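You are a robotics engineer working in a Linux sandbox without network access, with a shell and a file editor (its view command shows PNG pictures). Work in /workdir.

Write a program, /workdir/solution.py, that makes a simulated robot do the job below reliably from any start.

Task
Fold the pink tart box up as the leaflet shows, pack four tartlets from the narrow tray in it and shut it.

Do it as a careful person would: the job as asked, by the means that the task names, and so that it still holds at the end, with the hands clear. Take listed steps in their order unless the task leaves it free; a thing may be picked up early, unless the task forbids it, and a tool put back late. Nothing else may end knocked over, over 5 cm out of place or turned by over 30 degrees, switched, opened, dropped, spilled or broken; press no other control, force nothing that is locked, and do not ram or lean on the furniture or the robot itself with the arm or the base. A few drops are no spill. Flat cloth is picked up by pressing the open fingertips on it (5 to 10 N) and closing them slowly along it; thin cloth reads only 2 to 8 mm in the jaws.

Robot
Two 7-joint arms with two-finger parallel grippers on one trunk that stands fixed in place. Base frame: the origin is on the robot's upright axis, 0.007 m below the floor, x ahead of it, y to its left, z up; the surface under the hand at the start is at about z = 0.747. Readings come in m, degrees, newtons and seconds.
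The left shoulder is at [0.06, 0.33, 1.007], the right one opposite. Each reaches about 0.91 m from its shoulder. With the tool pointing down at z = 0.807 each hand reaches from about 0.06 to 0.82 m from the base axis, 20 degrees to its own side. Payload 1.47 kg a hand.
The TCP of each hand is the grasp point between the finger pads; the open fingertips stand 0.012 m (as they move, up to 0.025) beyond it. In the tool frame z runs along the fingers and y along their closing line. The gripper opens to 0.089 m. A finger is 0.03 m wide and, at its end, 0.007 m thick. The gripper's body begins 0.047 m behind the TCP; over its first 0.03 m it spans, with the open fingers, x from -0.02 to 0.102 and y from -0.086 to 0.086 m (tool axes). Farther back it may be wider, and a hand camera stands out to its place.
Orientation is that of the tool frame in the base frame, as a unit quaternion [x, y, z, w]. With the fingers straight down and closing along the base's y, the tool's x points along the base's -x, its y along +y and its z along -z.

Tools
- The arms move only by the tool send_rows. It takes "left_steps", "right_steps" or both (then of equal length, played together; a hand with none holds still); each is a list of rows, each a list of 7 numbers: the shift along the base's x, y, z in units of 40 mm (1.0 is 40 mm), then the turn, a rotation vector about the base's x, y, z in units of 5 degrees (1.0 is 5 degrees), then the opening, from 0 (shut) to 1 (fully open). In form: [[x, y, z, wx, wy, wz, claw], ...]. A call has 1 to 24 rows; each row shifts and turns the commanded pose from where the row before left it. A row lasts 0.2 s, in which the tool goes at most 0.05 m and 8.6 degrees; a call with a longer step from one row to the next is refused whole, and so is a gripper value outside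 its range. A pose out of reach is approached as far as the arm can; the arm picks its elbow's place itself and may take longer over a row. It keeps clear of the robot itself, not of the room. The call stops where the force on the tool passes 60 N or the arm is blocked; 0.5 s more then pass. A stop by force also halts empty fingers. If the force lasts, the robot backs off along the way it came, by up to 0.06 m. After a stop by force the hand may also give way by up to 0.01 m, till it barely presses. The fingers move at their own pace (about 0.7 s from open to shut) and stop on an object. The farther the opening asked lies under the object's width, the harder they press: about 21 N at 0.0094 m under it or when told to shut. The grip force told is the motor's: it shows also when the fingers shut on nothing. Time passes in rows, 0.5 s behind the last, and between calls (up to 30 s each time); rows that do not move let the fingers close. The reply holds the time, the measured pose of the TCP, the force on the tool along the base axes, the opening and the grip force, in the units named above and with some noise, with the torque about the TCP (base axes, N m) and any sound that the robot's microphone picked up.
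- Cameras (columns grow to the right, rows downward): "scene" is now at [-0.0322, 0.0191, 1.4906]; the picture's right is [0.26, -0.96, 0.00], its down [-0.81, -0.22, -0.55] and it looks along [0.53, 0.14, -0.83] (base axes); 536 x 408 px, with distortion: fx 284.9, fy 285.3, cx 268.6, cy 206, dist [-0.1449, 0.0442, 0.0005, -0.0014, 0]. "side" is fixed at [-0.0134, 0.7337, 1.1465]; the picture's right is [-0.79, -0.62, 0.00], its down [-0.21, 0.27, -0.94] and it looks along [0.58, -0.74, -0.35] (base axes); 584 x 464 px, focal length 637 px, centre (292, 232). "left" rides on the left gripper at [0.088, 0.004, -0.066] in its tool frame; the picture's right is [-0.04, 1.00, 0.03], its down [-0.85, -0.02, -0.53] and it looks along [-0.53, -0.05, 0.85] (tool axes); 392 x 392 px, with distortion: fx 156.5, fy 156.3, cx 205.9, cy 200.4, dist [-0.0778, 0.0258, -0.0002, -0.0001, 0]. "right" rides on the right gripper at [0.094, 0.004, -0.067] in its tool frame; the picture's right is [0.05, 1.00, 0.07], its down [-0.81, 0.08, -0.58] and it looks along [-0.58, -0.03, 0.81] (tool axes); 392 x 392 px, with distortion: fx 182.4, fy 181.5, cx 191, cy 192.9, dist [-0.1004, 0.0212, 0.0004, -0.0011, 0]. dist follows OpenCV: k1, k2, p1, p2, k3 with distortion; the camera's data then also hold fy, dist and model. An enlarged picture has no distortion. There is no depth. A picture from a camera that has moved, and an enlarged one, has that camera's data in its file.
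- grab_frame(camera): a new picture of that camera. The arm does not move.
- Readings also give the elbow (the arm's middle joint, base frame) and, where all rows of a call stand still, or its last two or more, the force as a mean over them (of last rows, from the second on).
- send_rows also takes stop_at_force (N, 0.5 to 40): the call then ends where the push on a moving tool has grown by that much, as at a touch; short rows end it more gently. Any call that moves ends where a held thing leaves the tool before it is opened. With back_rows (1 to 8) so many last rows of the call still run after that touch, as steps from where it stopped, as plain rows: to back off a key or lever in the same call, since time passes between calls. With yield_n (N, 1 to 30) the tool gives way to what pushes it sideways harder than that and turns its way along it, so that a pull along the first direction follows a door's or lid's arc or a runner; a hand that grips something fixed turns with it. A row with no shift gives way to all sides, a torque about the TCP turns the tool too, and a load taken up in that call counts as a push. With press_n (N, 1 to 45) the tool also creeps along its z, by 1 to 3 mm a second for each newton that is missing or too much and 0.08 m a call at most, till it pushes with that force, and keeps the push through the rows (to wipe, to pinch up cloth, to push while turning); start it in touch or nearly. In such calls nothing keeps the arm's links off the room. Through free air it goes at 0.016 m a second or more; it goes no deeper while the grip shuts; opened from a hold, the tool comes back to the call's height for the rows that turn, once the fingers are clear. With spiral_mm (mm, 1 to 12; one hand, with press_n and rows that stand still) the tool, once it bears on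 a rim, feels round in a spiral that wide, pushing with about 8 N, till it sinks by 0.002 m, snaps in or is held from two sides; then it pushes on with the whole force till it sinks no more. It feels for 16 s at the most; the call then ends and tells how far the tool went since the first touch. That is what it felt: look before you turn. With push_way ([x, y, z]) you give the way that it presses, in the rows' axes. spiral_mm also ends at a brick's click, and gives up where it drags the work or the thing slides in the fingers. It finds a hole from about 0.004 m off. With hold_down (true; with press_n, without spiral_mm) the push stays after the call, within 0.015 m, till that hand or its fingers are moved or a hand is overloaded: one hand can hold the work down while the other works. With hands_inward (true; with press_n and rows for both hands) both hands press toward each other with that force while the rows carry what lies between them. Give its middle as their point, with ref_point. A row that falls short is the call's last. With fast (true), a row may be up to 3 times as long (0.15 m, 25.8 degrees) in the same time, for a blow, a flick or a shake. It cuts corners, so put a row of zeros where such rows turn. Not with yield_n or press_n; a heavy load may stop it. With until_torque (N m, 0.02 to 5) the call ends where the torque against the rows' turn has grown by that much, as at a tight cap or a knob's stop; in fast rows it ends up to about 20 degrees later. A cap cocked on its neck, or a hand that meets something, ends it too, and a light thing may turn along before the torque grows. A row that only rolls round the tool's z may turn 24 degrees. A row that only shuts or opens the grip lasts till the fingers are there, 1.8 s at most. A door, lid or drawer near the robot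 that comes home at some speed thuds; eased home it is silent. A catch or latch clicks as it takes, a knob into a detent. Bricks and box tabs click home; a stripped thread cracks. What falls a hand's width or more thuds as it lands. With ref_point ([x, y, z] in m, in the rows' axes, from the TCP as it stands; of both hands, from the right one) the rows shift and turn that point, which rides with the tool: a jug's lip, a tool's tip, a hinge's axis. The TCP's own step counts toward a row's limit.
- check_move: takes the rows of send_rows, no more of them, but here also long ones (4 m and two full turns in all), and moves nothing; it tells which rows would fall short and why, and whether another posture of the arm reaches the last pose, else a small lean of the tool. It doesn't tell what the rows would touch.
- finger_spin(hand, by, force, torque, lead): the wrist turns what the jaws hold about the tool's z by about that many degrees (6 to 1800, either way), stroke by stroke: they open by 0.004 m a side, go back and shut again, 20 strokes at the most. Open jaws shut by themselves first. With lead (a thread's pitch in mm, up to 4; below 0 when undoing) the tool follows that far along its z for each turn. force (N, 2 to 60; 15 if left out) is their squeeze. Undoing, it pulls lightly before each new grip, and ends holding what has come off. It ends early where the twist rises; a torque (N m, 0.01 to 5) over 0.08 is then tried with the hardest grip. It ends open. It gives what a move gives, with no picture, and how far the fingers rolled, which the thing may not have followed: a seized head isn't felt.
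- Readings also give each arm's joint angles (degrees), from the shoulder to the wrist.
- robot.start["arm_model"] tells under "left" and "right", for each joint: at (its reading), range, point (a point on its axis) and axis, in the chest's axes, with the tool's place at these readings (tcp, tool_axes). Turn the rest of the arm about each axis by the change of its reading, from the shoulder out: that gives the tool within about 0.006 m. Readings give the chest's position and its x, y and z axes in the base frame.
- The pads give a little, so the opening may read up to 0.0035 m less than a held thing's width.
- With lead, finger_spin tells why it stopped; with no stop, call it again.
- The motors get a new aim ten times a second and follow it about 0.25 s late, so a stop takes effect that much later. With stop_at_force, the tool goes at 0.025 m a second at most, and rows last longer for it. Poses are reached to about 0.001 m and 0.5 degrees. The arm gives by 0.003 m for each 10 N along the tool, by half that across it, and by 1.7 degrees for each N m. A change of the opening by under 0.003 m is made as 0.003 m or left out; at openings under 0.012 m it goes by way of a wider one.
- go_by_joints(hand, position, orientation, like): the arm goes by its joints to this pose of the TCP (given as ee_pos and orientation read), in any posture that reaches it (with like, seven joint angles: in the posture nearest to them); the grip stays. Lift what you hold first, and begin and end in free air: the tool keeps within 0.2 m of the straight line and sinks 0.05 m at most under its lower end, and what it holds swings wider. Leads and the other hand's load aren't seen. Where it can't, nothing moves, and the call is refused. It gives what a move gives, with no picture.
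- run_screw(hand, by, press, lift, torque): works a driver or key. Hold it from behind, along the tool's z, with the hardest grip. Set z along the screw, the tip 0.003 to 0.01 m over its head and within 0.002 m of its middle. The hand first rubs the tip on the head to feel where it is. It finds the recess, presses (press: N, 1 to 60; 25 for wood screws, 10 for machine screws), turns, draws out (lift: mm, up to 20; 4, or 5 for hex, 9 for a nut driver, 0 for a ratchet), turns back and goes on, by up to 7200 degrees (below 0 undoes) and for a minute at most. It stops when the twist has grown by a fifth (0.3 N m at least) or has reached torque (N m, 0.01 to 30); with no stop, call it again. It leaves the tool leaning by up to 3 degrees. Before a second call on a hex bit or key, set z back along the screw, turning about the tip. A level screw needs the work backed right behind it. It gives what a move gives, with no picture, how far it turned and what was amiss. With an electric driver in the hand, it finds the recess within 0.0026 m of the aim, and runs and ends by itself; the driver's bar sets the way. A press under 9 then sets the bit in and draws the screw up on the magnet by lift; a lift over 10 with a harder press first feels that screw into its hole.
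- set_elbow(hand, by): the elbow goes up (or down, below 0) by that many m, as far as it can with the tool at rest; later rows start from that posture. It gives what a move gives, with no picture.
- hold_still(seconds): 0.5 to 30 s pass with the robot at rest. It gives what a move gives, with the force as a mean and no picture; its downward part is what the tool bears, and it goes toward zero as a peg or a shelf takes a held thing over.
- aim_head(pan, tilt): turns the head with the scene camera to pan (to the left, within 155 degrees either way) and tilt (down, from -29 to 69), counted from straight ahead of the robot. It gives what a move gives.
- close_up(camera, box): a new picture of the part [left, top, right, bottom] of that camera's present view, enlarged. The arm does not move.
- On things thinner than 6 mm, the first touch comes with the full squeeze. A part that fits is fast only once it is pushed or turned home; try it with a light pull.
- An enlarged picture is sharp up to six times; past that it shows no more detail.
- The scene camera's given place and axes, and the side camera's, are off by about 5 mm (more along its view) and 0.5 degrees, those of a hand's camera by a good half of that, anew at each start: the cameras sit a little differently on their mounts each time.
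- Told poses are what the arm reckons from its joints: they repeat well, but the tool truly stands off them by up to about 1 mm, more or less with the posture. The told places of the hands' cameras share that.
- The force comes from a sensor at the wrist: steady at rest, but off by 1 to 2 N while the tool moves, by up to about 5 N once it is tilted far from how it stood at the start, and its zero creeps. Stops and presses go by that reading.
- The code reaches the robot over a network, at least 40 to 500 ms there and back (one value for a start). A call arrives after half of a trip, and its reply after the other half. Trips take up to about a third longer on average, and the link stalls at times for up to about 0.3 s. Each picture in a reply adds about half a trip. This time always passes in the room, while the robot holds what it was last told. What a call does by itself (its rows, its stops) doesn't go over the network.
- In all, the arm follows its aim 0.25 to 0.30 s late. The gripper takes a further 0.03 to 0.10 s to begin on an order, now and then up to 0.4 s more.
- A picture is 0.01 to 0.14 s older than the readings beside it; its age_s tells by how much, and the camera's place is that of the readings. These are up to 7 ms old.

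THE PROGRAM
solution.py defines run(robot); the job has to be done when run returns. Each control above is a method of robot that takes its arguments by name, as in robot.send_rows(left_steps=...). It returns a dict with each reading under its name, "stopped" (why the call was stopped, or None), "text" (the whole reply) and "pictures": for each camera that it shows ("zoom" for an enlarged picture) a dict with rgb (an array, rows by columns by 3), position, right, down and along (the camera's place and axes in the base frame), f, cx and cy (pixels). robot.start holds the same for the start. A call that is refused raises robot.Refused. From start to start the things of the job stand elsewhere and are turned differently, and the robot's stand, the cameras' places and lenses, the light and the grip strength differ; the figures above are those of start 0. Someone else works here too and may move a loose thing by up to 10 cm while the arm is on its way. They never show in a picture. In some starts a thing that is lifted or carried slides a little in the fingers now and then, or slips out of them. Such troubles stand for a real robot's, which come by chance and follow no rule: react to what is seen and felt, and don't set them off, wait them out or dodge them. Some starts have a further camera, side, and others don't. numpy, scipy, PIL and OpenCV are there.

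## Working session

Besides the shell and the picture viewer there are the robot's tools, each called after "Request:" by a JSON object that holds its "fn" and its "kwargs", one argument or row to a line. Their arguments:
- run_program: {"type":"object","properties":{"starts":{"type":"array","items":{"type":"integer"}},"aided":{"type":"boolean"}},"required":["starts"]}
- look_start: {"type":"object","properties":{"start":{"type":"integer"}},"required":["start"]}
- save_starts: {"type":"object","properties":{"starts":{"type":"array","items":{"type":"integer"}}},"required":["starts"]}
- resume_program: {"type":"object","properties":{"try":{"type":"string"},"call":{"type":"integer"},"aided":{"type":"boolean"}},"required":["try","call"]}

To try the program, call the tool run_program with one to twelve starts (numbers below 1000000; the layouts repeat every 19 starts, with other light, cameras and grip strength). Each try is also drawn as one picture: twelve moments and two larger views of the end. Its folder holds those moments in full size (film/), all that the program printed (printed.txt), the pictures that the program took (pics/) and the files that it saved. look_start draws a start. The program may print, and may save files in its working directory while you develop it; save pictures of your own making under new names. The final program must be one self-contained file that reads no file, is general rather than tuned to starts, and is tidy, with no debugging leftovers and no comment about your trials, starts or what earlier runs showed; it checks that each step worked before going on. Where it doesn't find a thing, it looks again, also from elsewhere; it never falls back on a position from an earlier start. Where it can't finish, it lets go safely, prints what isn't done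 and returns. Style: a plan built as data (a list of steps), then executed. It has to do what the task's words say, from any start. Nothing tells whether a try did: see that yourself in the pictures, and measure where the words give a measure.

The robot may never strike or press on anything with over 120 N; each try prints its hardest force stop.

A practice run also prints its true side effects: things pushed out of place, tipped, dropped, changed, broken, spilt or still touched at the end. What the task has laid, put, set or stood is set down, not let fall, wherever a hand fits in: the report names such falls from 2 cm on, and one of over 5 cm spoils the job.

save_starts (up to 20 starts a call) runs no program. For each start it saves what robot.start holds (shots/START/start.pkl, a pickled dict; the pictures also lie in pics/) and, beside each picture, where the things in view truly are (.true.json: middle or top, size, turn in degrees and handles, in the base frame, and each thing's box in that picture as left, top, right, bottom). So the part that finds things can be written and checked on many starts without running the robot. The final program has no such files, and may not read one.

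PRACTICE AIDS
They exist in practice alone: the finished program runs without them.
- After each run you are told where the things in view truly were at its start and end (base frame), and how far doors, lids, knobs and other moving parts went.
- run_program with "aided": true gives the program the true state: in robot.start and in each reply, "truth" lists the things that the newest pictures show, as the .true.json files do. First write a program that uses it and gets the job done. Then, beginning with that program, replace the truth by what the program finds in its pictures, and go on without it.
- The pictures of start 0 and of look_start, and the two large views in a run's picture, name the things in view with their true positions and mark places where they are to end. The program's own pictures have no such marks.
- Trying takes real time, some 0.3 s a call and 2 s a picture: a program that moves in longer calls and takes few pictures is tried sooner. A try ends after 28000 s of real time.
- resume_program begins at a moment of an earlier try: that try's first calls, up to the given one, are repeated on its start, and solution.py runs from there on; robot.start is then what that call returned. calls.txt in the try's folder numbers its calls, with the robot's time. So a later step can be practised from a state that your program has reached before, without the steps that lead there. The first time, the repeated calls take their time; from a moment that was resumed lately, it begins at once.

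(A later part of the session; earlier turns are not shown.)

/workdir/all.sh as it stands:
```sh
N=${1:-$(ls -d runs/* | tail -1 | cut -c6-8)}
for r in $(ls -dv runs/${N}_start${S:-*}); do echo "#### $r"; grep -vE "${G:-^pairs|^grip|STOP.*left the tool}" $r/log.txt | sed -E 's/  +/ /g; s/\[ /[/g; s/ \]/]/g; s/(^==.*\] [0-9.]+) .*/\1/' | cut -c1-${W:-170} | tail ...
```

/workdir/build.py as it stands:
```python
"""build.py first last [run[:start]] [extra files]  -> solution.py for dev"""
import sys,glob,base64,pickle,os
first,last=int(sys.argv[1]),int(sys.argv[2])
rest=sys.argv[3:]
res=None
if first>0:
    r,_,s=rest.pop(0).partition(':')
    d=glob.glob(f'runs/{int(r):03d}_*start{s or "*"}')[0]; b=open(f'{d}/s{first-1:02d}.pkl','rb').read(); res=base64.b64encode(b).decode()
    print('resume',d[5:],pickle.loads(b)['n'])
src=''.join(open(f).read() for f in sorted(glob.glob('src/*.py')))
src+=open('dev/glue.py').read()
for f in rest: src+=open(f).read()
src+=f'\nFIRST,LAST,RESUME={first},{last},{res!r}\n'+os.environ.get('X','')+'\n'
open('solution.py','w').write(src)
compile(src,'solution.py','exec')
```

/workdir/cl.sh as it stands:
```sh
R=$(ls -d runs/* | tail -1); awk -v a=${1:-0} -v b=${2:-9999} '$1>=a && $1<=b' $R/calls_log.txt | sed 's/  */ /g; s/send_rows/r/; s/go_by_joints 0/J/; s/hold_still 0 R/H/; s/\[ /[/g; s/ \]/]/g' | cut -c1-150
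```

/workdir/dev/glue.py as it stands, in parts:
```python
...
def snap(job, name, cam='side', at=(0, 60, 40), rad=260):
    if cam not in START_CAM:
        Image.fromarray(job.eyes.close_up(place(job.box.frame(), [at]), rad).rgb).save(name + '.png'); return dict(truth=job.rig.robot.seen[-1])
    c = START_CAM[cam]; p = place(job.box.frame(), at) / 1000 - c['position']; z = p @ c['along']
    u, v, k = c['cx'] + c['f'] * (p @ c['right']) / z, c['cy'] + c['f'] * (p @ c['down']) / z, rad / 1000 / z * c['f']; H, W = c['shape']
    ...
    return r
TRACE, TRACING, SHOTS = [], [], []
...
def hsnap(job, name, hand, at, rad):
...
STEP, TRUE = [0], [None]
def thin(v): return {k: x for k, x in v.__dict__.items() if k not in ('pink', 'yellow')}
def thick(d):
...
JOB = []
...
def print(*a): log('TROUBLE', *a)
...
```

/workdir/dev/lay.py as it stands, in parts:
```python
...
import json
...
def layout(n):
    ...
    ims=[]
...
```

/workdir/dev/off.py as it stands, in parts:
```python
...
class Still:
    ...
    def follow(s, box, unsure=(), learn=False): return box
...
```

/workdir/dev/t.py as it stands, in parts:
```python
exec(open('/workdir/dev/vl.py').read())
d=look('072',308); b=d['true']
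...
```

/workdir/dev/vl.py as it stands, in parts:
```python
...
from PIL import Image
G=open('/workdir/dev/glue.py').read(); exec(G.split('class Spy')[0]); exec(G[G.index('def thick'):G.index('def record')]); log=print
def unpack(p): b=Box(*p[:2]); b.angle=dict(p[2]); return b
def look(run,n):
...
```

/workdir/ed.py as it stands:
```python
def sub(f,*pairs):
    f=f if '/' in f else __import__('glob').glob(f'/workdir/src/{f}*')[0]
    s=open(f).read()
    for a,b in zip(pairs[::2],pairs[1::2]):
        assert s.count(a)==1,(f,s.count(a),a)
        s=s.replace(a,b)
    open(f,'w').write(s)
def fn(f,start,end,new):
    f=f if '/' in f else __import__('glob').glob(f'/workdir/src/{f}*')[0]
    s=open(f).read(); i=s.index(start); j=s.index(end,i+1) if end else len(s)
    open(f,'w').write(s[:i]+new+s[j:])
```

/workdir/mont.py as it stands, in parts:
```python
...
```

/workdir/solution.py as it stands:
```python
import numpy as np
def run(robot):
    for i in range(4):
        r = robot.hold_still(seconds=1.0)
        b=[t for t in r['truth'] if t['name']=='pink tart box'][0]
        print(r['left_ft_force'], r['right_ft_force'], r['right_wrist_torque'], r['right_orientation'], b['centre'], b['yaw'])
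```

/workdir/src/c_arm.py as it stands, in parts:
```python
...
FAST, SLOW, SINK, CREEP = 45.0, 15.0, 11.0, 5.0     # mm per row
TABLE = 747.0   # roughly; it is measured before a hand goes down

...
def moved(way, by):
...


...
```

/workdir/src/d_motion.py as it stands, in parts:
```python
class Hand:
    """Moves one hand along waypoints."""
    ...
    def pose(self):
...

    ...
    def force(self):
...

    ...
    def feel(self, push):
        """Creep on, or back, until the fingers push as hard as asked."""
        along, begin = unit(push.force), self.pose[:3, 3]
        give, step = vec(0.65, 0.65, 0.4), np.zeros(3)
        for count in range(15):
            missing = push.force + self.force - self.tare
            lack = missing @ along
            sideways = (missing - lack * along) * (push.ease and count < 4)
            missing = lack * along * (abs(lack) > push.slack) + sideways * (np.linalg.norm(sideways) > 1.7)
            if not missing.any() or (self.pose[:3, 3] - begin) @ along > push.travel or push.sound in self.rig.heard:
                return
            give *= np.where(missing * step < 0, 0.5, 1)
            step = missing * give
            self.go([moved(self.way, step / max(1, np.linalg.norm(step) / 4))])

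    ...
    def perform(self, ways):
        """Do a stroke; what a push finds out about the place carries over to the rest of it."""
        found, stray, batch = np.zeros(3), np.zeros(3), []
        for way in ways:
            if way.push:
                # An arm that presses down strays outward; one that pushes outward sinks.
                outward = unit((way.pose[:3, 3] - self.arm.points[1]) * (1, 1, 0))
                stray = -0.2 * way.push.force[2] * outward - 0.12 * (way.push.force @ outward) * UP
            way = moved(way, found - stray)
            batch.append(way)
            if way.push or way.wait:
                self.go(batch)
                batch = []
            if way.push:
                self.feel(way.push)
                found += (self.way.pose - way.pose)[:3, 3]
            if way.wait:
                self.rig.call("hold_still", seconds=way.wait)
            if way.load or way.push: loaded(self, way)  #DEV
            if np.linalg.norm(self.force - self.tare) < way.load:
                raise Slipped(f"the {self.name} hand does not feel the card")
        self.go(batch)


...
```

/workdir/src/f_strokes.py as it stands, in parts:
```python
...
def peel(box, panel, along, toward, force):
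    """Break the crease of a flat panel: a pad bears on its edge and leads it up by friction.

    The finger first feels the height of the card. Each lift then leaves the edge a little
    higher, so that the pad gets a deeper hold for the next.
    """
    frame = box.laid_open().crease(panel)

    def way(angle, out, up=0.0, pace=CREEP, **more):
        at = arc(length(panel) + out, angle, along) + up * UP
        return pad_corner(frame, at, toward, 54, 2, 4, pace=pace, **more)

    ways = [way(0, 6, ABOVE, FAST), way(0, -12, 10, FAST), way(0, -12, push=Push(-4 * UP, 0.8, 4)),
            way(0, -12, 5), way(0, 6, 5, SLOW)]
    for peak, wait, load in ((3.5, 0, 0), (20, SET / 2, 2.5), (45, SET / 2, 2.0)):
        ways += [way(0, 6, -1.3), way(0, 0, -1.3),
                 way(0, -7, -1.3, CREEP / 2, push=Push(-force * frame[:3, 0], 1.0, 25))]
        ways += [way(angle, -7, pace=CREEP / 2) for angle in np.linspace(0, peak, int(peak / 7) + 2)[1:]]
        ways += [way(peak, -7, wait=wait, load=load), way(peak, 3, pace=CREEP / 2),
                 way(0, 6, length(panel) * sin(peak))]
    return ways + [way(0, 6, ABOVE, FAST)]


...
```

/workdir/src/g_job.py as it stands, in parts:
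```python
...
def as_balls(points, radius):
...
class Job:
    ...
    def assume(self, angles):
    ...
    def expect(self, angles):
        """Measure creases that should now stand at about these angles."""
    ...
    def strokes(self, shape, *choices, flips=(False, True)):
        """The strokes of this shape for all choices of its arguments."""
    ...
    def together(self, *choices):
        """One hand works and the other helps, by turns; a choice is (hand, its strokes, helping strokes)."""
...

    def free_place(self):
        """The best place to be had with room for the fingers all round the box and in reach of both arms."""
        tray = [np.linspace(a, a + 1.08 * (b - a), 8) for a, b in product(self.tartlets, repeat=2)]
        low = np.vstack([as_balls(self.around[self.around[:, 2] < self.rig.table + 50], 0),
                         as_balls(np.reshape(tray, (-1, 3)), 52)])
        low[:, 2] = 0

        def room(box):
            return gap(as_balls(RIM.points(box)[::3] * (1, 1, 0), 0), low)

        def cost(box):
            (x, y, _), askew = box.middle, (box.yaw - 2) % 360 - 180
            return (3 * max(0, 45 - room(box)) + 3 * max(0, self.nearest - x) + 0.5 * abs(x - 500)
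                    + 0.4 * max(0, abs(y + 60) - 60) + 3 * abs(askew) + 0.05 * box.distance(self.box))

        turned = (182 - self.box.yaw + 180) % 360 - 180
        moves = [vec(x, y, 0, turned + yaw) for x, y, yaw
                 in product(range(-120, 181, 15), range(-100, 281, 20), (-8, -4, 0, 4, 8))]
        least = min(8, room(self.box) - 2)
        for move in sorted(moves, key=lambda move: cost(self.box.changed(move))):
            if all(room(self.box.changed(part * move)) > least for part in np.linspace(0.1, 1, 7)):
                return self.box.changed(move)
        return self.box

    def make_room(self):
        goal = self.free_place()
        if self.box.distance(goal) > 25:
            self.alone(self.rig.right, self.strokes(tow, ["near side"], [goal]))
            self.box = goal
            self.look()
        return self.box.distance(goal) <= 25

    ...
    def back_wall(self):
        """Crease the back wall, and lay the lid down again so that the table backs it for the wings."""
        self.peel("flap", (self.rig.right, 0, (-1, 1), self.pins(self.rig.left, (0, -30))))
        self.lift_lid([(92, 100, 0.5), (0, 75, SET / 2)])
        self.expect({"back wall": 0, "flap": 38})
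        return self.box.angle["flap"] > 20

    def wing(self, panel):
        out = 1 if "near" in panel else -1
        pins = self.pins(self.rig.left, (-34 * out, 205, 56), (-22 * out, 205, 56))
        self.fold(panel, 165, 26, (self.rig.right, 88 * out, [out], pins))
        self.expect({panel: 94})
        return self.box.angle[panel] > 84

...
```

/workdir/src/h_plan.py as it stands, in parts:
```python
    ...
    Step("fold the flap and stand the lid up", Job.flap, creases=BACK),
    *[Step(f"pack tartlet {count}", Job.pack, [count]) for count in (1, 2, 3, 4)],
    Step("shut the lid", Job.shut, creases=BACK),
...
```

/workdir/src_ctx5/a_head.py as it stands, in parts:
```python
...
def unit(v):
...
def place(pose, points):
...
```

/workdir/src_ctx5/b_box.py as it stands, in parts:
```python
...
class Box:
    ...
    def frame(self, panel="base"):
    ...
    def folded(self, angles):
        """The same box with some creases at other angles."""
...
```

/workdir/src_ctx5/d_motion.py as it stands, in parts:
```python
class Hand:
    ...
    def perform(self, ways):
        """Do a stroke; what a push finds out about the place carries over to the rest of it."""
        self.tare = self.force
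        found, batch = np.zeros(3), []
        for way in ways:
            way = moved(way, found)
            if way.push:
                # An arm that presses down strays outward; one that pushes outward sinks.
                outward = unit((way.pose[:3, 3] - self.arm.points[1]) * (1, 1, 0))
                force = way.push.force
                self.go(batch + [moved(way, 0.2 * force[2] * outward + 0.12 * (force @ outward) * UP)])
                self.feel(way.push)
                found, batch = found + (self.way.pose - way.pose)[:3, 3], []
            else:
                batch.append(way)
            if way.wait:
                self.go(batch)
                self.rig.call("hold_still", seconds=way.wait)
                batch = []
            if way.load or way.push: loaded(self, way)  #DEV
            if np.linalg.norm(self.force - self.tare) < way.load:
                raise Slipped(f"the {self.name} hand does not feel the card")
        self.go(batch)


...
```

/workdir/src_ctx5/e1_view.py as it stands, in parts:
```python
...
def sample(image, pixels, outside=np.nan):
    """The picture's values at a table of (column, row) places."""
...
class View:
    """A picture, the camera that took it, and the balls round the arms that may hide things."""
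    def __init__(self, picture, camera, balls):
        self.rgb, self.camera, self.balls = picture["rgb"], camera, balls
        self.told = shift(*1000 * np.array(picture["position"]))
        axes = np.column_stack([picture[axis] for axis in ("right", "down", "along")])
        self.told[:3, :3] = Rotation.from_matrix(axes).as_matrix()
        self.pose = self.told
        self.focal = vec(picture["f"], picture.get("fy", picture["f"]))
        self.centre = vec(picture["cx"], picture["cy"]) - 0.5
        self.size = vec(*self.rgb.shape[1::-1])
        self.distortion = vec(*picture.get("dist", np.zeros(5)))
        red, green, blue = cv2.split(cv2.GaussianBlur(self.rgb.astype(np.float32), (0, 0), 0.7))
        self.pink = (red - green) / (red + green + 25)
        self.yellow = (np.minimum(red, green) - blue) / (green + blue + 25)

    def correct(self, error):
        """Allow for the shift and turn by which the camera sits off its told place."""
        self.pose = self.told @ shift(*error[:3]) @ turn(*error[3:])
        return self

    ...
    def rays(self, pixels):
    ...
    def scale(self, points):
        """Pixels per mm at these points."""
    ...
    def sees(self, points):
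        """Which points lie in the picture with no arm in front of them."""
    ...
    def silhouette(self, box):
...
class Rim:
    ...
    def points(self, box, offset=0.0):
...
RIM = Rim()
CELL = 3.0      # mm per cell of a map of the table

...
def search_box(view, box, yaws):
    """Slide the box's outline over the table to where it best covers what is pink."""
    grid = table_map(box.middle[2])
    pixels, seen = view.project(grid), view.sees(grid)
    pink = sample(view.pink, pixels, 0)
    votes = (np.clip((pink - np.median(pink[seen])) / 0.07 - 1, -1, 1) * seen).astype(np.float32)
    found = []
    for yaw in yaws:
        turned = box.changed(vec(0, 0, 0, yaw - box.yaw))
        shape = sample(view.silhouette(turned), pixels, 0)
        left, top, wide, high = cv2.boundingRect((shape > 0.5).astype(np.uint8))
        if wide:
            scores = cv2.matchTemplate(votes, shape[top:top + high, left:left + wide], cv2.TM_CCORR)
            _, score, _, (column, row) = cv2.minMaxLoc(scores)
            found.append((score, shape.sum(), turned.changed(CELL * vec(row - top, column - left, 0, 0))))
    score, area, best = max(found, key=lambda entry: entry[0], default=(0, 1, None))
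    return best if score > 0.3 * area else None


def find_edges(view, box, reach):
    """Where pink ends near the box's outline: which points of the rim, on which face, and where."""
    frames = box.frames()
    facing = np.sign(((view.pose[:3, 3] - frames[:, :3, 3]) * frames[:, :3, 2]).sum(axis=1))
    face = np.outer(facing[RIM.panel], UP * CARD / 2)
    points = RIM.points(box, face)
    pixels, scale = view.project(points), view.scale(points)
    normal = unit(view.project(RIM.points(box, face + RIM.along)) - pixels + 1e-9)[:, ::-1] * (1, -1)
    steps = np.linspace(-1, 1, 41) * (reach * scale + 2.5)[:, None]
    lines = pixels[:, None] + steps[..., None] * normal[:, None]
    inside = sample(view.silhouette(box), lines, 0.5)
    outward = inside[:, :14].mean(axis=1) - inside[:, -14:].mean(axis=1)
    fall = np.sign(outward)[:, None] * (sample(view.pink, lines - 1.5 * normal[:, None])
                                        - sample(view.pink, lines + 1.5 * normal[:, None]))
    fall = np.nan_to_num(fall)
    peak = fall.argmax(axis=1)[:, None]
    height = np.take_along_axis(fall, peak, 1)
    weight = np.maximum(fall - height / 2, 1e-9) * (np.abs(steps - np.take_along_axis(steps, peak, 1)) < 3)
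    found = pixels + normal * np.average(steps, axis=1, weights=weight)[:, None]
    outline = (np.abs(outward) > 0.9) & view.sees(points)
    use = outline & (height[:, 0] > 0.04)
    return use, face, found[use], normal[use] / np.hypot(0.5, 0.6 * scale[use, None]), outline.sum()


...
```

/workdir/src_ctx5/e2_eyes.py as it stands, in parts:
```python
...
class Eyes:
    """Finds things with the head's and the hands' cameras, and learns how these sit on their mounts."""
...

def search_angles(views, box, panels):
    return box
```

View /workdir/v/m.png

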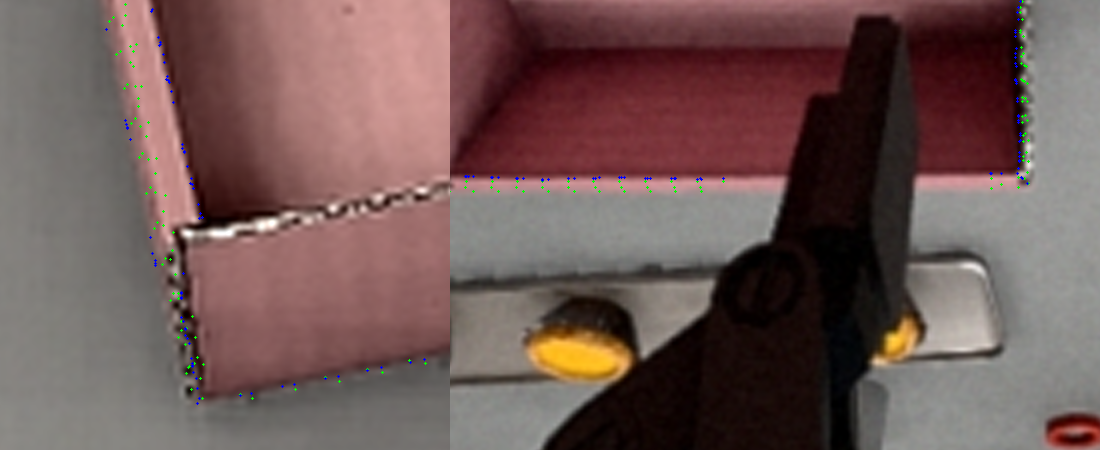

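```bash
cd /workdir && ls -d runs/*/ | while read d; do n=$(ls $d | grep -c '^look'); [ $n -gt 0 ] && echo -n "${d:5:-1}:$n "; done; echo
cat > dev/v2.py <<'E'
"""replay looks: v2.py run-prefix... ; env WRONG=1 starts unsure creases from wrong angles"""
exec(open('/workdir/dev/vl.py').read())
import os
def record(*a): global SH; SH=a[-1]
E=[]
for r in sys.argv[1:]:
  for f in sorted(glob.glob(f'/workdir/runs/{r}*/look*.pkl')):
    d=look(f,None)
    if d['step']==0 or (os.environ.get('WRONG') and not d['unsure']): continue
    e=Eyes(None); e.errors=d['errors']; V=list(d['views']); e.close_up=lambda *a:V[0]; e.view=lambda c:V[Eyes.CAMERAS.index(c)]
    g=d['guess']; t=d['true']
    if os.environ.get('WRONG'): g=g.folded({k:(20 if t.angle[k]>50 else 80) for k in d['unsure'][:1]})
    try: b=e.follow(g,d['unsure'])
    except Trouble: print(f[14:],'LOST',SH); continue
    x=np.r_[(b.middle-t.middle)[:2],b.yaw-t.yaw]; E.append([*x,SH]); off=[f"{k}={b.angle[k]:.0f}/{t.angle[k]:.0f}" for k in d['unsure'] if abs(b.angle[k]-t.angle[k])>7]
    if np.abs(x*[1,1,3]).max()>2.5 or off: print(f[14:-4],d['step'],x,round(SH,2),*off)
E=np.array(E); print(len(E),'mean',E.mean(0).round(2).tolist(),'sd',E.std(0).round(2).tolist(),'min share',E[:,3].min())
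E
python3 - <<'E'
from ed import *
sub('e1','''    fall = np.sign(outward)[:, None] * (sample(view.pink, lines - 1.5 * normal[:, None])
                                        - sample(view.pink, lines + 1.5 * normal[:, None]))
    fall = np.nan_to_num(fall)
''','''    normal *= np.where(outward < 0, -1, 1)[:, None]
    fall = np.nan_to_num(sample(pink, lines - 1.5 * normal[:, None]) - sample(pink, lines + 1.5 * normal[:, None]))
''','''    inside = sample(view.silhouette(box), lines, 0.5)
''','''    silhouette = view.silhouette(box)
    # Card in the shade looks much pinker than lit card; that must not count as an edge.
    pink = np.minimum(view.pink, np.median(view.pink[::4, ::4][silhouette[::4, ::4] == 0]) + CAP)
    inside = sample(silhouette, lines, 0.5)
''','''    outline = (np.abs(outward) > 0.9) & view.sees(points)
''','''    beside = sample(silhouette, (pixels + normal * (1 + scale[:, None]))[None], 1)[0]
    outline = (np.abs(outward) > 0.9) & (beside < 0.5) & view.sees(points)
''','CELL = 3.0 ','CAP = 0.17\nCELL = 3.0 ',
'''def find_edges(''','''def search_angles(views, box, panels):
    """Fold these panels to where the box best covers what is pink; in doubt they stay as they are."""
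    votes = []
    for view in views if panels else ():
        pixels = np.moveaxis(np.indices(view.pink.shape)[::-1, ::2, ::2], 0, -1)
        seen = view.sees(view.pose[:3, 3] + 2000 * view.rays(pixels)).reshape(pixels.shape[:2])
        weight = np.linalg.norm(box.outline(panels[0]).mean(axis=0) - view.pose[:3, 3]) / view.focal[0] * 2
        votes.append(view.vote(view.pink[::2, ::2]) * seen * weight ** 2)

    def score(guess):
        covered = sum((vote * view.silhouette(guess)[::2, ::2]).sum() for view, vote in zip(views, votes))
        return covered - 6 * sum(abs(guess.angle[panel] - box.angle[panel]) for panel in panels)

    best = box
    for panel in 2 * tuple(panels):
        best = max([best] + [best.folded({panel: angle}) for angle in range(0, 121, 8)], key=score)
    return best


def find_edges(''','''    def correct(self''','''    def vote(self, pink):
        """From -1 for what is not pink to 1 for card."""
        return np.clip((pink - self.neutral) / 0.07 - 1, -1, 1)

    def correct(self''')
sub('e1','''        self.pink = (red - green) / (red + green + 25)
''','''        pink = (red - green) / (red + green + 25)
        # Card in the shade looks much pinker than lit card, which must not count as an edge.
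        self.pink = np.clip(pink - np.median(pink[pink < np.percentile(pink, 10) + 0.09]), -0.05, CAP)
''','''    # Card in the shade looks much pinker than lit card; that must not count as an edge.
    pink = np.minimum(view.pink, np.median(view.pink[::4, ::4][silhouette[::4, ::4] == 0]) + CAP)
''','','np.nan_to_num(sample(pink, lines - 1.5 * normal[:, None]) - sample(pink, lines','np.nan_to_num(sample(view.pink, lines - 1.5 * normal[:, None])\n                         - sample(view.pink, lines',
'''    def vote(self, pink):
        """From -1 for what is not pink to 1 for card."""
        return np.clip((pink - self.neutral) / 0.07 - 1, -1, 1)

''','','view.vote(view.pink[::2, ::2])','view.vote[::2, ::2]','''        self.yellow =''','''        self.vote = np.clip(self.pink / 0.07 - 1, -1, 1)
        self.yellow =''','''    pink = sample(view.pink, pixels, 0)
    votes = (np.clip((pink - np.median(pink[seen])) / 0.07 - 1, -1, 1) * seen).astype(np.float32)
''','''    votes = sample(view.vote, pixels, 0) * seen
''')
fn('e2','\n\ndef search_angles','','\n\n')
sub('dev/glue.py',"('pink', 'yellow')","('pink', 'yellow', 'vote')")
E
time python3 dev/v2.py 065 071 072 073 > /tmp/a.txt & WRONG=1 python3 dev/v2.py 065 071 072 073; wait; echo; cat /tmp/a.txt
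```

```text
048_start12:8 048_start8:3 051_start12:5 055_start12:4 056_start12:2 057_start12:2 058_start12:2 059_start12:12 060_start12:7 061_start12:5 062_start12:2 063_start12:2 064_start12:2 065_start12:25 066_start12:2 068_start12:2 069_start12:2 070_start12:2 071_start12:26 072_start12:22 073_start12:17 
065_start12/look0140.pkl LOST 0.18685121107266436
065_start12/look0150.pkl LOST 0.3501577287066246
065_start12/look0173.pkl LOST 0.21052631578947367
065_start12/look0184 5 [ 6.1 -5.5  1.7] 0.81 far back ear=72/84
065_start12/look0208 6 [-12.7 -11.8   2. ] 0.62 near front ear=59/87
065_start12/look0219 7 [-11.3   2.7  -4.3] 0.62 far front ear=55/86
065_start12/look0244.pkl LOST 0.06430868167202572
065_start12/look0257.pkl LOST 0.250996015936255
065_start12/look0276.pkl LOST 0.16149068322981366
071_start12/look0341.pkl LOST 0.37777777777777777
071_start12/look0352.pkl LOST 0.2
071_start12/look0374.pkl LOST 0.11969111969111969
071_start12/look0390.pkl LOST 0.24396135265700483
071_start12/look0407.pkl LOST 0.05037313432835821
071_start12/look0424 12 [ 8.  -4.6 -5.5] 0.45 back wall=-14/10 lid=47/-2
071_start12/look0461.pkl LOST 0.09225092250922509
071_start12/look0464.pkl LOST 0.2655935613682093
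072_start12/look0341.pkl LOST 0.40217391304347827
072_start12/look0355.pkl LOST 0.2691131498470948
072_start12/look0397.pkl LOST 0.17962466487935658
072_start12/look0412.pkl LOST 0.202991452991453
072_start12/look0437.pkl LOST 0.07322654462242563
072_start12/look0458.pkl LOST 0.376425855513308
072_start12/look0466.pkl LOST 0.1888111888111888
072_start12/look0481.pkl LOST 0.4323770491803279
073_start12/look0395.pkl LOST 0.1127659574468085
073_start12/look0444.pkl LOST 0.1701388888888889
073_start12/look0467.pkl LOST 0.18269230769230768
073_start12/look0490.pkl LOST 0.26148409893992935
073_start12/look0498.pkl LOST 0.1346153846153846
073_start12/look0513 13 [  1.5 -35.8  -1. ] 0.48 far wing=19/-5
5 mean [-1.67, -10.99, -1.43, 0.6] sd [8.71, 13.23, 3.05, 0.13] min share 0.45

065_start12/look0117 3 [  6.3 -11.5   5.1] 0.63
065_start12/look0125 3 [-0.1 29.6 -0.3] 0.55
065_start12/look0140.pkl LOST 0.18685121107266436
065_start12/look0144 3 [ -0.4 -18.6  -2.5] 0.75
065_start12/look0150.pkl LOST 0.33114754098360655
065_start12/look0161 4 [  1.4 -31.2  -2.9] 0.47
065_start12/look0167 4 [7.9 6.2 1.6] 0.73
065_start12/look0173.pkl LOST 0.15789473684210525
065_start12/look0178 5 [  6.  -10.6  -5.5] 0.58
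065_start12/look0184 5 [ 4.8 -2.6  1.7] 0.83 far back ear=100/84
065_start12/look0194.pkl LOST 0.0701219512195122
065_start12/look0202.pkl LOST 0.2751937984496124
065_start12/look0208 6 [-9.8 -9.8  1. ] 0.8
065_start12/look0213.pkl LOST 0.13043478260869565
065_start12/look0219 7 [-16.5  13.1  -1.6] 0.54
065_start12/look0225.pkl LOST 0.20921985815602837
065_start12/look0244.pkl LOST 0.06430868167202572
065_start12/look0248.pkl LOST 0.09125475285171103
065_start12/look0257.pkl LOST 0.250996015936255
065_start12/look0263.pkl LOST 0.18491484184914841
065_start12/look0270.pkl LOST 0.09631728045325778
065_start12/look0276.pkl LOST 0.16981132075471697
065_start12/look0282 9 [-6.2  1.1  4.6] 0.59
065_start12/look0290.pkl LOST 0.17771084337349397
065_start12/look0297.pkl LOST 0.11224489795918367
071_start12/look0268.pkl LOST 0.2198581560283688
071_start12/look0276.pkl LOST 0.13774104683195593
071_start12/look0294.pkl LOST 0.1890547263681592
071_start12/look0301.pkl LOST 0.21544715447154472
071_start12/look0307 10 [ 2.8 -8.5  7.6] 0.48
071_start12/look0314.pkl LOST 0.12422360248447205
071_start12/look0324 11 [10.1  5.1 -3.1] 0.82
071_start12/look0341.pkl LOST 0.3717948717948718
071_start12/look0345.pkl LOST 0.272108843537415
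071_start12/look0352.pkl LOST 0.22884012539184953
071_start12/look0362.pkl LOST 0.1339712918660287
071_start12/look0374.pkl LOST 0.11969111969111969
071_start12/look0378.pkl LOST 0.42857142857142855
071_start12/look0390.pkl LOST 0.24396135265700483
071_start12/look0395.pkl LOST 0.35607675906183367
071_start12/look0407.pkl LOST 0.03617571059431524
071_start12/look0412.pkl LOST 0.3317972350230415
071_start12/look0424 12 [ 8.  -4.6 -5.5] 0.45 back wall=-14/10 lid=47/-2
071_start12/look0428.pkl LOST 0.33482142857142855
071_start12/look0438.pkl LOST 0.27953890489913547
071_start12/look0461.pkl LOST 0.08719851576994433
071_start12/look0464.pkl LOST 0.2655935613682093
071_start12/look0471.pkl LOST 0.08150470219435736
071_start12/look0476.pkl LOST 0.16285714285714287
071_start12/look0482.pkl LOST 0.1409090909090909
071_start12/look0494.pkl LOST 0.08708708708708708
072_start12/look0302.pkl LOST 0.3765432098765432
072_start12/look0308 10 [15.4 -0.3  1.7] 0.51
072_start12/look0315.pkl LOST 0.13002364066193853
072_start12/look0325.pkl LOST 0.1423076923076923
072_start12/look0341.pkl LOST 0.40217391304347827
072_start12/look0346 11 [21.1  8.2 -2.7] 0.66
072_start12/look0355.pkl LOST 0.2691131498470948
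072_start12/look0365.pkl LOST 0.042492917847025496
072_start12/look0376.pkl LOST 0.35294117647058826
072_start12/look0397.pkl LOST 0.17962466487935658
072_start12/look0402.pkl LOST 0.15873015873015872
072_start12/look0412.pkl LOST 0.202991452991453
072_start12/look0416.pkl LOST 0.4158215010141988
072_start12/look0427.pkl LOST 0.4007220216606498
072_start12/look0437.pkl LOST 0.07322654462242563
072_start12/look0441.pkl LOST 0.25327510917030566
072_start12/look0452.pkl LOST 0.23508771929824562
072_start12/look0458.pkl LOST 0.376425855513308
072_start12/look0466.pkl LOST 0.19069767441860466
072_start12/look0473 13 [-0.6 -2.7  1.1] 0.57
072_start12/look0478 13 [-15.3  -0.8   2.1] 0.54
072_start12/look0481.pkl LOST 0.4323770491803279
073_start12/look0366.pkl LOST 0.05099150141643059
073_start12/look0377.pkl LOST 0.41492537313432837
073_start12/look0395.pkl LOST 0.1127659574468085
073_start12/look0402.pkl LOST 0.18118466898954705
073_start12/look0407.pkl LOST 0.26879271070615035
073_start12/look0413.pkl LOST 0.0763888888888889
073_start12/look0424.pkl LOST 0.21794871794871795
073_start12/look0444.pkl LOST 0.21428571428571427
073_start12/look0449.pkl LOST 0.2096069868995633
073_start12/look0467.pkl LOST 0.18269230769230768
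073_start12/look0471.pkl LOST 0.2329896907216495
073_start12/look0482.pkl LOST 0.05714285714285714
073_start12/look0490.pkl LOST 0.26148409893992935
073_start12/look0498.pkl LOST 0.1346153846153846
073_start12/look0505.pkl LOST 0.4366812227074236
073_start12/look0510.pkl LOST 0.4103448275862069
073_start12/look0513 13 [  1.5 -35.8  -1. ] 0.48 far wing=19/-5
18 mean [2.02, -4.09, 0.09, 0.61] sd [9.39, 14.77, 3.46, 0.12] min share 0.45
real	0m30.898s
user	0m30.580s
sys	0m0.677s
```

```bash
cd /workdir && python3 - <<'E'
from ed import *
sub('e1','''    lines = pixels[:, None] + steps[..., None] * normal[:, None]
    silhouette = view.silhouette(box)
    inside = sample(silhouette, lines, 0.5)
''','''    silhouette = view.silhouette(box)
    inside = sample(silhouette, pixels[:, None] + steps[..., None] * normal[:, None], 0.5)
''','''    fall = np.nan_to_num(''','''    lines = pixels[:, None] + steps[..., None] * normal[:, None]
    fall = np.nan_to_num(''')
E
python3 dev/v2.py 065 071 072 073 > /tmp/a.txt & WRONG=1 python3 dev/v2.py 065 071 072 073 | tail -14; wait; echo; tail -14 /tmp/a.txt
```

```text
065_start12/look0208 6 [-0.4  1.2 -0.1] 0.97 near front ear=68/87
065_start12/look0219 7 [ 0.2  1.2 -0.2] 0.88 far front ear=66/86
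065_start12/look0257 8 [ 0.2  1.  -0.1] 0.83 wall top=22/7 inner wall=28/39
065_start12/look0276 9 [-0.4  1.4 -0.1] 0.91 wall top=7/28 inner wall=93/73
072_start12/look0412 12 [-1.4  1.2 -0.4] 0.72 near wing=94/75
072_start12/look0437 12 [-1.1  1.5 -0.8] 0.77 near wing=107/93
072_start12/look0458 12 [-0.6  0.4 -0.6] 0.6 near wing=112/95
072_start12/look0481 13 [-0.8  2.6 -0.6] 0.77
073_start12/look0395 12 [-1.4  1.5 -0.2] 0.73 near wing=-15/1
073_start12/look0467 12 [-1.6  2.1 -0.9] 0.78 near wing=101/84
073_start12/look0490 12 [-0.5  1.5 -0.7] 0.58 near wing=103/94
073_start12/look0498 13 [-1.3  1.9 -0.9] 0.73
073_start12/look0513 13 [-0.8  2.5 -0.6] 0.79
31 mean [-0.58, 1.32, -0.24, 0.84] sd [0.45, 0.69, 0.37, 0.11] min share 0.5789473684210527

072_start12/look0458 12 [-0.6  0.4 -0.6] 0.6 near wing=112/95
072_start12/look0473 13 [-1.   2.6 -0.7] 0.77
072_start12/look0478 13 [-0.8  2.7 -0.7] 0.76
072_start12/look0481 13 [-0.8  2.6 -0.6] 0.77
073_start12/look0395 12 [-1.4  1.5 -0.2] 0.73 near wing=-15/1
073_start12/look0449 12 [-0.6 -0.1 -0.9] 0.64
073_start12/look0467 12 [-1.6  2.1 -0.9] 0.78 near wing=101/84
073_start12/look0471 12 [-1.5  2.2 -0.9] 0.74
073_start12/look0490 12 [-0.5  1.5 -0.7] 0.58 near wing=103/94
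073_start12/look0498 13 [-1.3  1.9 -0.9] 0.73
073_start12/look0505 13 [-1.   2.6 -1.1] 0.77
073_start12/look0510 13 [-0.9  2.7 -0.7] 0.78
073_start12/look0513 13 [-0.8  2.5 -0.6] 0.79
88 mean [-0.47, 1.43, -0.26, 0.84] sd [0.5, 0.71, 0.36, 0.12] min share 0.5451505016722408
```

```bash
cd /workdir && python3 - <<'E'
from ed import *
sub('dev/v2.py',"g=d['guess']; t=d['true']","g=d['guess']; t=d['true']; g=g.folded({k:t.angle[k] for k in ('back wall','lid','flap') if k not in d['unsure']})","E=[]","E=[]; exec(os.environ.get('X',''))")
E
X="CAP=.23" python3 dev/v2.py 065 072 073 > /tmp/a.txt & python3 dev/v2.py 065 072 073 | tail -14; wait; echo; tail -14 /tmp/a.txt
cat > dev/t.py <<'E'
__name__='x'
exec(open('/workdir/dev/lay.py').read()); CAP=1
for n in range(19):
    st,T,b=layout(n); o=[]
    for c in ('scene','right'):
        v=View(st['pictures'][c],0,np.zeros((0,4))); m=v.silhouette(b)>0; p=v.pink[m]; o.append(f"{np.median(p[p>.05]):.2f}")
    print(n,*o,end=' | ')
E
python3 dev/t.py 2>/dev/null
```

```text
065_start12/look0257 8 [ 0.2  1.  -0.1] 0.83 wall top=22/7 inner wall=28/39
065_start12/look0270.pkl LOST 0.2989949748743719
065_start12/look0276 9 [-0.4  1.4 -0.1] 0.91 wall top=6/28 inner wall=94/73
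065_start12/look0297.pkl LOST 0.30279898218829515
072_start12/look0481 13 [-0.8  1.6  0. ] 0.96 far wing=1/-6
073_start12/look0490 12 [-0.7  0.9  0.2] 0.97 near wing=86/94
62 mean [-0.51, 1.28, 0.06, 0.93] sd [0.47, 0.36, 0.18, 0.06] min share 0.5936675461741425

065_start12/look0208 6 [-0.4  1.2 -0.1] 0.98 near front ear=95/87
065_start12/look0257 8 [-0.3  1.2  0. ] 0.74 front wall=59/48 wall top=22/7 inner wall=9/39
065_start12/look0270.pkl LOST 0.3958333333333333
065_start12/look0276 9 [-0.4  1.4 -0.1] 0.93 wall top=5/28 inner wall=95/73
065_start12/look0297.pkl LOST 0.40213523131672596
072_start12/look0458 12 [-0.6  0.9  0.2] 0.96 near wing=87/95
62 mean [-0.43, 1.26, 0.07, 0.92] sd [0.46, 0.38, 0.18, 0.06] min share 0.5721784776902887
0 0.17 0.16 | 1 0.17 0.16 | 2 0.14 0.15 | 3 0.15 0.16 | 4 0.16 0.15 | 5 0.16 0.14 | 6 0.13 0.16 | 7 0.14 0.12 | 8 0.16 0.13 | 9 0.15 0.14 | 10 0.14 0.14 | 11 0.15 0.15 | 12 0.13 0.14 | 13 0.14 0.15 | 14 0.14 0.13 | 15 0.13 0.15 | 16 0.15 0.15 | 17 0.14 0.14 | 18 0.16 0.16 | 
```

```bash
cd /workdir && python3 - <<'E'
from ed import *
sub('e1','CAP = 0.17\n','','-0.05, CAP)','-0.05, 0.17)')
sub('d_','''        found, stray, batch = np.zeros(3), np.zeros(3), []
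        for way in ways:
            if way.push:
                # An arm that presses down strays outward; one that pushes outward sinks.
                outward = unit((way.pose[:3, 3] - self.arm.points[1]) * (1, 1, 0))
                stray = -0.2 * way.push.force[2] * outward - 0.12 * (way.push.force @ outward) * UP
            way = moved(way, found - stray)
''','''        found, batch = np.zeros(3), []
        for way in ways:
            way = moved(way, found)
            if way.push:
                # An arm that presses down strays outward; one that pushes outward sinks.
                outward = unit((way.pose[:3, 3] - self.arm.points[1]) * (1, 1, 0))
                way = moved(way, 0.2 * way.push.force[2] * outward + 0.12 * (way.push.force @ outward) * UP)
''','''            if not missing.any() or (self.pose[:3, 3] - begin) @ along > push.travel or push.sound in self.rig.heard:
                return
''','''            crept, behind = (self.pose[:3, 3] - begin) @ along, (self.way.pose - self.pose)[:3, 3] @ along
            if not missing.any() or crept > push.travel or behind > MOST_GIVE or push.sound in self.rig.heard:
                return
''')
sub('c_','''TABLE = 747.0 ''','''MOST_GIVE = 28.0    # an arm that stays much farther behind its aim counts as blocked
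TABLE = 747.0 ''')
sub('f_','((3.5, 0, 0),','((4.5, 0, 0),','''[way(0, 6, -1.3), way(0, 0, -1.3),
                 way(0, -7, -1.3,''','''[way(0, 6, -2), way(0, 0, -2),
                 way(0, -7, -2,''')
sub('g_','def free_place(self):','def free_place(self, apron):','''in reach of both arms."""''','''in reach of both arms.

        The apron is the further room that is wanted before the front wall.
        """''','''            return gap(as_balls(RIM.points(box)[::3] * (1, 1, 0), 0), low)''','''            points = np.vstack([RIM.points(box)[::3], place(box.frame(), (0, -HALF_Y - apron, 0))])
            return gap(as_balls(points * (1, 1, 0), 0), low)''','0.5 * abs(x - 500)','0.5 * abs(x - 485)','0.4 * max(0, abs(y + 60) - 60)','0.4 * abs(y + 30)',
'''    def make_room(self):
        goal = self.free_place()''','''    def make_room(self, apron=0.0):
        goal = self.free_place(apron)''','''        self.expect({"back wall": 0, "flap": 38})
''','''        self.expect({"back wall": 0, "flap": 38})
        self.assume({"back wall": 0})
''','self.box.angle[panel] > 84','self.box.angle[panel] > 80')
sub('h_','''    *[Step(f"pack''','''    Step("make room before the box", Job.make_room, [55]),
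    *[Step(f"pack''')
E
cat > dev/x.py <<'E'
def extra(job):
    job.assume({"back wall": 0}); job.touched=["near wing"]; panel="near wing"
    pins = job.pins(job.rig.left, (-34, 205, 56))
    job.peel(panel,(job.rig.right,88,[1],pins))
    TRACING[:]=[job]
    job.together((job.rig.right, job.strokes(fold_up,[panel],[88],[26],[1],[165]),pins))
_p=Hand.perform
def loaded2(h,way,_l=loaded):
    _l(h,way)
    if TRACING: hsnap(JOB[0],'b0','left',(70,250,20),70); snap(JOB[0],'b1','scene',(40,230,20),110)
loaded=loaded2
E
X="CHEAT=True;TRIES=3" python3 build.py 12 11 72:12 dev/x.py
```

```text
resume 072_start12 356
```

Request:
{"fn": "resume_program", "kwargs": {
  "try": "072_start12",
  "call": 356,
  "aided": true
}}

```text
start 12: the program ran to its end; ended at 601 s after 37 calls; force stops 0; side effects: party box lid is still touched; picture: runs/074_start12/film.png
truly, at the start (base frame, m): pink tart box middle [0.527, -0.195, 0.74], turned -175.0 degrees; tartlet middle [0.478, 0.125, 0.755], turned -68.0 degrees; pink tart box inside top [0.527, -0.197, 0.741], turned -175.0 degrees; tartlet middle [0.616, 0.15, 0.755], turned 0.0 degrees; tartlet middle [0.533, 0.156, 0.755], turned -179.0 degrees; tartlet middle [0.711, 0.155, 0.755], turned -173.0 degrees; pink tart box front wall middle [0.517, -0.079, 0.74], turned to -0.0 degrees (shut 90.0, open 0.0); pink tart box right front ear middle [0.405, -0.089, 0.74], turned to -0.0 degrees (shut 90.0, open 0.0); pink tart box wall top middle [0.514, -0.05, 0.74], turned to -0.0 degrees (shut 90.0, open 0.0); pink tart box right side middle [0.414, -0.205, 0.74], turned to -0.0 degrees (shut 90.0, open 0.0); pink tart box inner wall middle [0.512, -0.021, 0.74], turned to -0.0 degrees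 (shut 90.0, open 0.0); pump barrel middle [0.498, 0.242, 0.765], turned -75.0 degrees; pink tart box left front ear middle [0.629, -0.07, 0.74], turned to -0.0 degrees (shut 90.0, open 0.0); pink tart box left side middle [0.64, -0.186, 0.74], turned to -0.0 degrees (shut 90.0, open 0.0); pink tart box back wall middle [0.537, -0.312, 0.74], turned to -0.0 degrees (shut 90.0, open 0.0); pink tart box right back ear middle [0.424, -0.321, 0.74], turned to 0.0 degrees (shut 90.0, open 0.0)
truly, at the end (base frame, m): pink tart box middle [0.504, -0.111, 0.74], turned -178.0 degrees; tartlet middle [0.478, 0.125, 0.755], turned -68.0 degrees; pink tart box inside top [0.504, -0.112, 0.741], turned -178.0 degrees; tartlet middle [0.616, 0.15, 0.755], turned 0.0 degrees; tartlet middle [0.533, 0.156, 0.755], turned -179.0 degrees; tartlet middle [0.711, 0.155, 0.755], turned -173.0 degrees; pink tart box right lid wing middle [0.409, -0.348, 0.74], turned to 0.8 degrees (shut 90.0, open 0.0); pink tart box lid middle [0.513, -0.34, 0.74], turned to 0.0 degrees (shut 90.0, open 0.0); pink tart box left lid wing middle [0.617, -0.34, 0.74], turned to 0.2 degrees (shut 90.0, open 0.0); pink tart box back wall middle [0.509, -0.228, 0.74], turned to -0.0 degrees (shut 90.0, open 0.0); pink tart box left back ear middle [0.565, -0.199, 0.767], turned to 84.2 degrees (shut 90.0, open 0.0); pink tart box lid flap middle [0.517, -0.445, 0.753], turned to 35.3 degrees (shut 90.0, open 0.0); pink tart box right back ear middle [0.45, -0.202, 0.767], turned to 85.9 degrees (shut 90.0, open 0.0); pink tart box left side middle [0.59, -0.108, 0.767], turned to 89.3 degrees (shut 90.0, open 0.0); pink tart box right side middle [0.418, -0.114, 0.767], turned to 89.3 degrees (shut 90.0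, open 0.0); pink tart box inner wall middle [0.501, -0.026, 0.768], turned to 88.6 degrees (shut 90.0, open 0.0)
truly, parts that move: pink tart box front wall turns from 90 (shut) to 0 (open) degrees: -0 at the start, -0 to 89.5 on the way, 89.5 at the end; pink tart box right front ear turns from 90 (shut) to 0 (open) degrees: -0 at the start, -0 to -0 on the way, -0 at the end; pink tart box wall top turns from 90 (shut) to 0 (open) degrees: -0 at the start, -0 to 90.6 on the way, 90.6 at the end; pink tart box right side turns from 90 (shut) to 0 (open) degrees: -0 at the start, -0 to 89.3 on the way, 89.3 at the end; pink tart box inner wall turns from 90 (shut) to 0 (open) degrees: -0 at the start, -0 to 88.6 on the way, 88.6 at the end; pink tart box left front ear turns from 90 (shut) to 0 (open) degrees: -0 at the start, -0 to -0 on the way, -0 at the end; pink tart box left side turns from 90 (shut) to 0 (open) degrees: -0 at the start, -0 to 89.3 on the way, 89.3 at the end; pink tart box back wall turns from 90 (shut) to 0 (open) degrees: -0 at the start, -0 to 3.9 on the way, -0 at the end
```

```bash
cd /workdir && W=230 G='^$|STOP.*left the tool' bash all.sh | sed 's/ns=.*iw=89//'; python3 mont.py v/m.png 2 420 runs/074*/b[01].png
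```

```text
#### runs/074_start12
pairs 6.6 right peel(88,1,8) pin(-40,-34,205,56) [43. 59. 11. 60. 29. 34. -62.] [-12. -15. 4. 154. 23. 41. 61.] gap 21.0
 look 366 0.62 [-0.9 0. 0.7 0.9] 
(1.2,27.8)0.1 (0.9,4.3)-0.0 (7.0,1.5)0.0 (7.0,0.4)0.1 
(0.3,-0.2)0.8 Traceback (most recent call last):
  File "/workdir/mont.py", line 13, in <module>
    mont(sys.argv[4:],sys.argv[1],int(sys.argv[2]),int(sys.argv[3]))
    ~~~~^^^^^^^^^^^^^^^^^^^^^^^^^^^^^^^^^^^^^^^^^^^^^^^^^^^^^^^^^^^^
  File "/workdir/mont.py", line 4, in mont
    ims=[Image.open(f).convert('RGB') for f in files]
         ~~~~~~~~~~^^^
    fp = builtins.open(filename, "rb")
FileNotFoundError: [Errno 2] No such file or directory: 'runs/074*/b[01].png'
```

View /workdir/v/m.png

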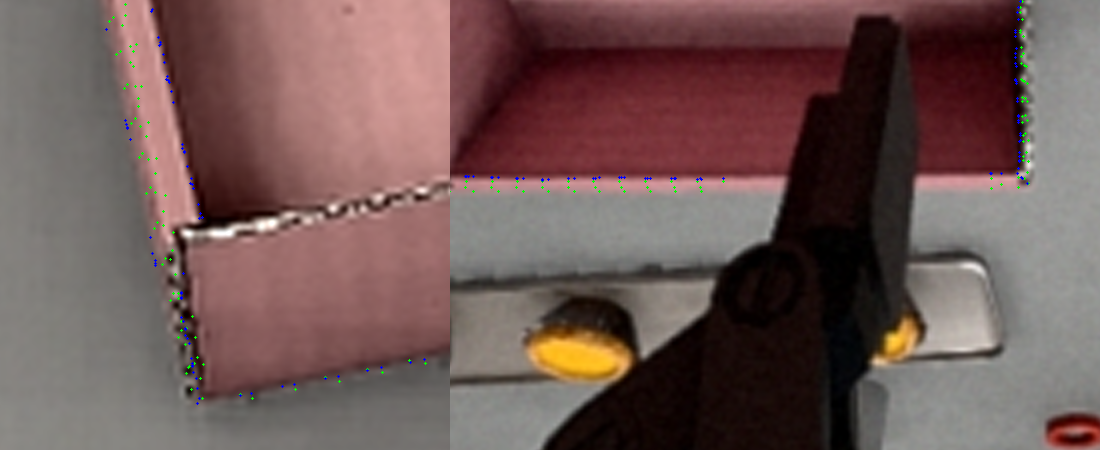

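```bash
cd /workdir && bash cl.sh 376 392; awk '$1>=377 && $1<=394' runs/072_start12/calls_log.txt | sed 's/  */ /g' | cut -d']' -f3-
```

```text
377 r 11 R 4.3 [543.4 -311.6 766.1] [-0.3 -0.4 28.3] 57.6 [416.1 -336.8 768.3] [-0.2 0.1 3.2] 54.0
378 r 1 R 1.0 [543.4 -311.6 766.1] [-0.4 -0.5 28.4] 57.6 [416.2 -336.8 768.1] [-0.8 0.1 4.8] 54.4
379 r 11 R 2.9 [545.6 -311.1 766.3] [1.6 -0.8 27.7] 57.6 [407.7 -336.7 764.2] [-5.4 0.2 1.2] 54.8
380 r 1 R 1.0 [546.3 -310.6 766.2] [2.1 -0.6 27.6] 58.0 [409.2 -336.7 764.3] [-6.1 -0.2 1.5] 55.2
381 r 1 R 1.0 [546.7 -310.4 766.1] [2.7 -0.7 27.3] 58.0 [410.2 -336.5 764.3] [-6.6 -0.2 1.9] 55.2
382 r 1 R 1.0 [547.1 -310.2 766.] [3.2 -0.8 26.8] 58.0 [411.1 -336.4 764.1] [-7. -0.3 2.] 55.2
383 r 16 R 4.0 [547.1 -310.2 765.9] [2.9 -0.7 27.1] 58.0 [411.3 -336.7 764.1] [-6. -0.6 0.1] 54.8
384 r 1 R 1.0 [547.6 -310. 765.9] [3.3 -0.6 26.6] 58.0 [412.2 -336.7 764.1] [-7. -0.3 0.9] 55.2
385 r 8 R 1.6 [548.2 -310.2 767.7] [0.4 0.3 2.3] 55.2 [413.3 -336.8 769.2] [-0.2 0.3 0.3] 54.0
386 r 1 L 1.0 [547.4 -310.9 767.1] [0.2 0.1 9.9] 55.2 [412.7 -336.4 768.8] [-0.4 0.3 0.2] 54.0
387 r 1 L 0.9 [546.8 -310.7 766.7] [2. -0.7 13.8] 55.9 [412.7 -336.4 768.8] [-0.3 0.5 0.4] 54.0
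388 r 1 L 1.0 [546.4 -310.7 766.5] [0.9 -0.2 19.3] 56.9 [412.6 -336.4 768.9] [-0.4 0.4 0.3] 54.0
389 r 1 L 1.0 [545.9 -310.8 766.3] [-0.1 0.8 26.] 57.1 [412.5 -336.3 769.] [-0.3 0.4 0.2] 54.0
390 r 1 L 1.0 [545.4 -310.6 766.1] [2.3 -1.7 29.5] 58.0 [412.5 -336.4 768.9] [-0.4 0.4 0.3] 54.0
391 r 6 R 1.9 [545.3 -310.7 766.] [1.8 -1.4 29.8] 58.0 [418.6 -336.6 779.5] [-0.3 0.4 0.3] 54.0
392 H 2.7 [545.3 -310.7 766.] [1.6 -1.4 29.8] 58.3 [418.5 -336.5 779.4] [-0.3 0.4 0.3] 54.0
 58.3 [ 412.5 -324.9 768.1] [ 0. -0.3 3. ] 54.0
 58.3 [ 412.6 -324.9 767.9] [-0.5 -0.4 4.3] 54.0
 58.0 [ 407. -324.6 765.8] [-2.6 0.7 0.5] 54.4
 58.3 [ 408.9 -324.8 765.3] [-5.5 -0.1 1.2] 54.8
 58.3 [ 409.3 -324.7 765.2] [-6.5 0.9 3.1] 55.2
 58.3 [ 410.6 -324.7 765.2] [-6.8 0. 1.2] 55.2
 58.3 [ 410.7 -324.7 765.2] [-6.7 -0.1 1.2] 55.2
 58.3 [ 411.6 -324.6 765.2] [-7.2 1.4 3.5] 55.2
 58.3 [ 411.9 -324.6 764.8] [-6.6 -0.2 2. ] 55.2
 58.3 [ 412.3 -324.9 764.6] [-7.2 1.1 2. ] 55.2
 58.3 [ 414.9 -324.6 779. ] [-6.1 1.6 -0.5] 54.8
 58.3 [ 415. -324.6 779.2] [-6.2 1.6 -0.1] 54.8
 58.3 [ 413.1 -324.6 764.3] [-6.8 -0.4 1.1] 55.2
 58.8 [ 413.2 -324.6 764.3] [-6.8 -0.4 1.2] 55.2
 58.8 [ 413.5 -324.3 764.7] [-7.3 -0.4 0.8] 55.2
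 58.3 [ 426.6 -324.2 795.6] [-5.8 1.2 2.3] 55.2
 58.8 [ 426.7 -324.2 795.8] [-5.7 1.2 2.5] 55.2
 58.8 [ 405.6 -325.3 852.8] [-0.2 0.6 0.4] 54.0
```

```bash
cd /workdir && python3 - <<'E'
from ed import *
sub('f_','toward, 54, 2, 4, pace','toward, 57, 2, 5, pace','''[way(0, 6, -2), way(0, 0, -2),
                 way(0, -7, -2,''','''[way(0, 6, -1.6), way(0, 0, -1.6),
                 way(0, -7, -1.6,''')
E
X="CHEAT=True;TRIES=3" python3 build.py 12 11 72:12 dev/x.py
```

```text
resume 072_start12 356
```

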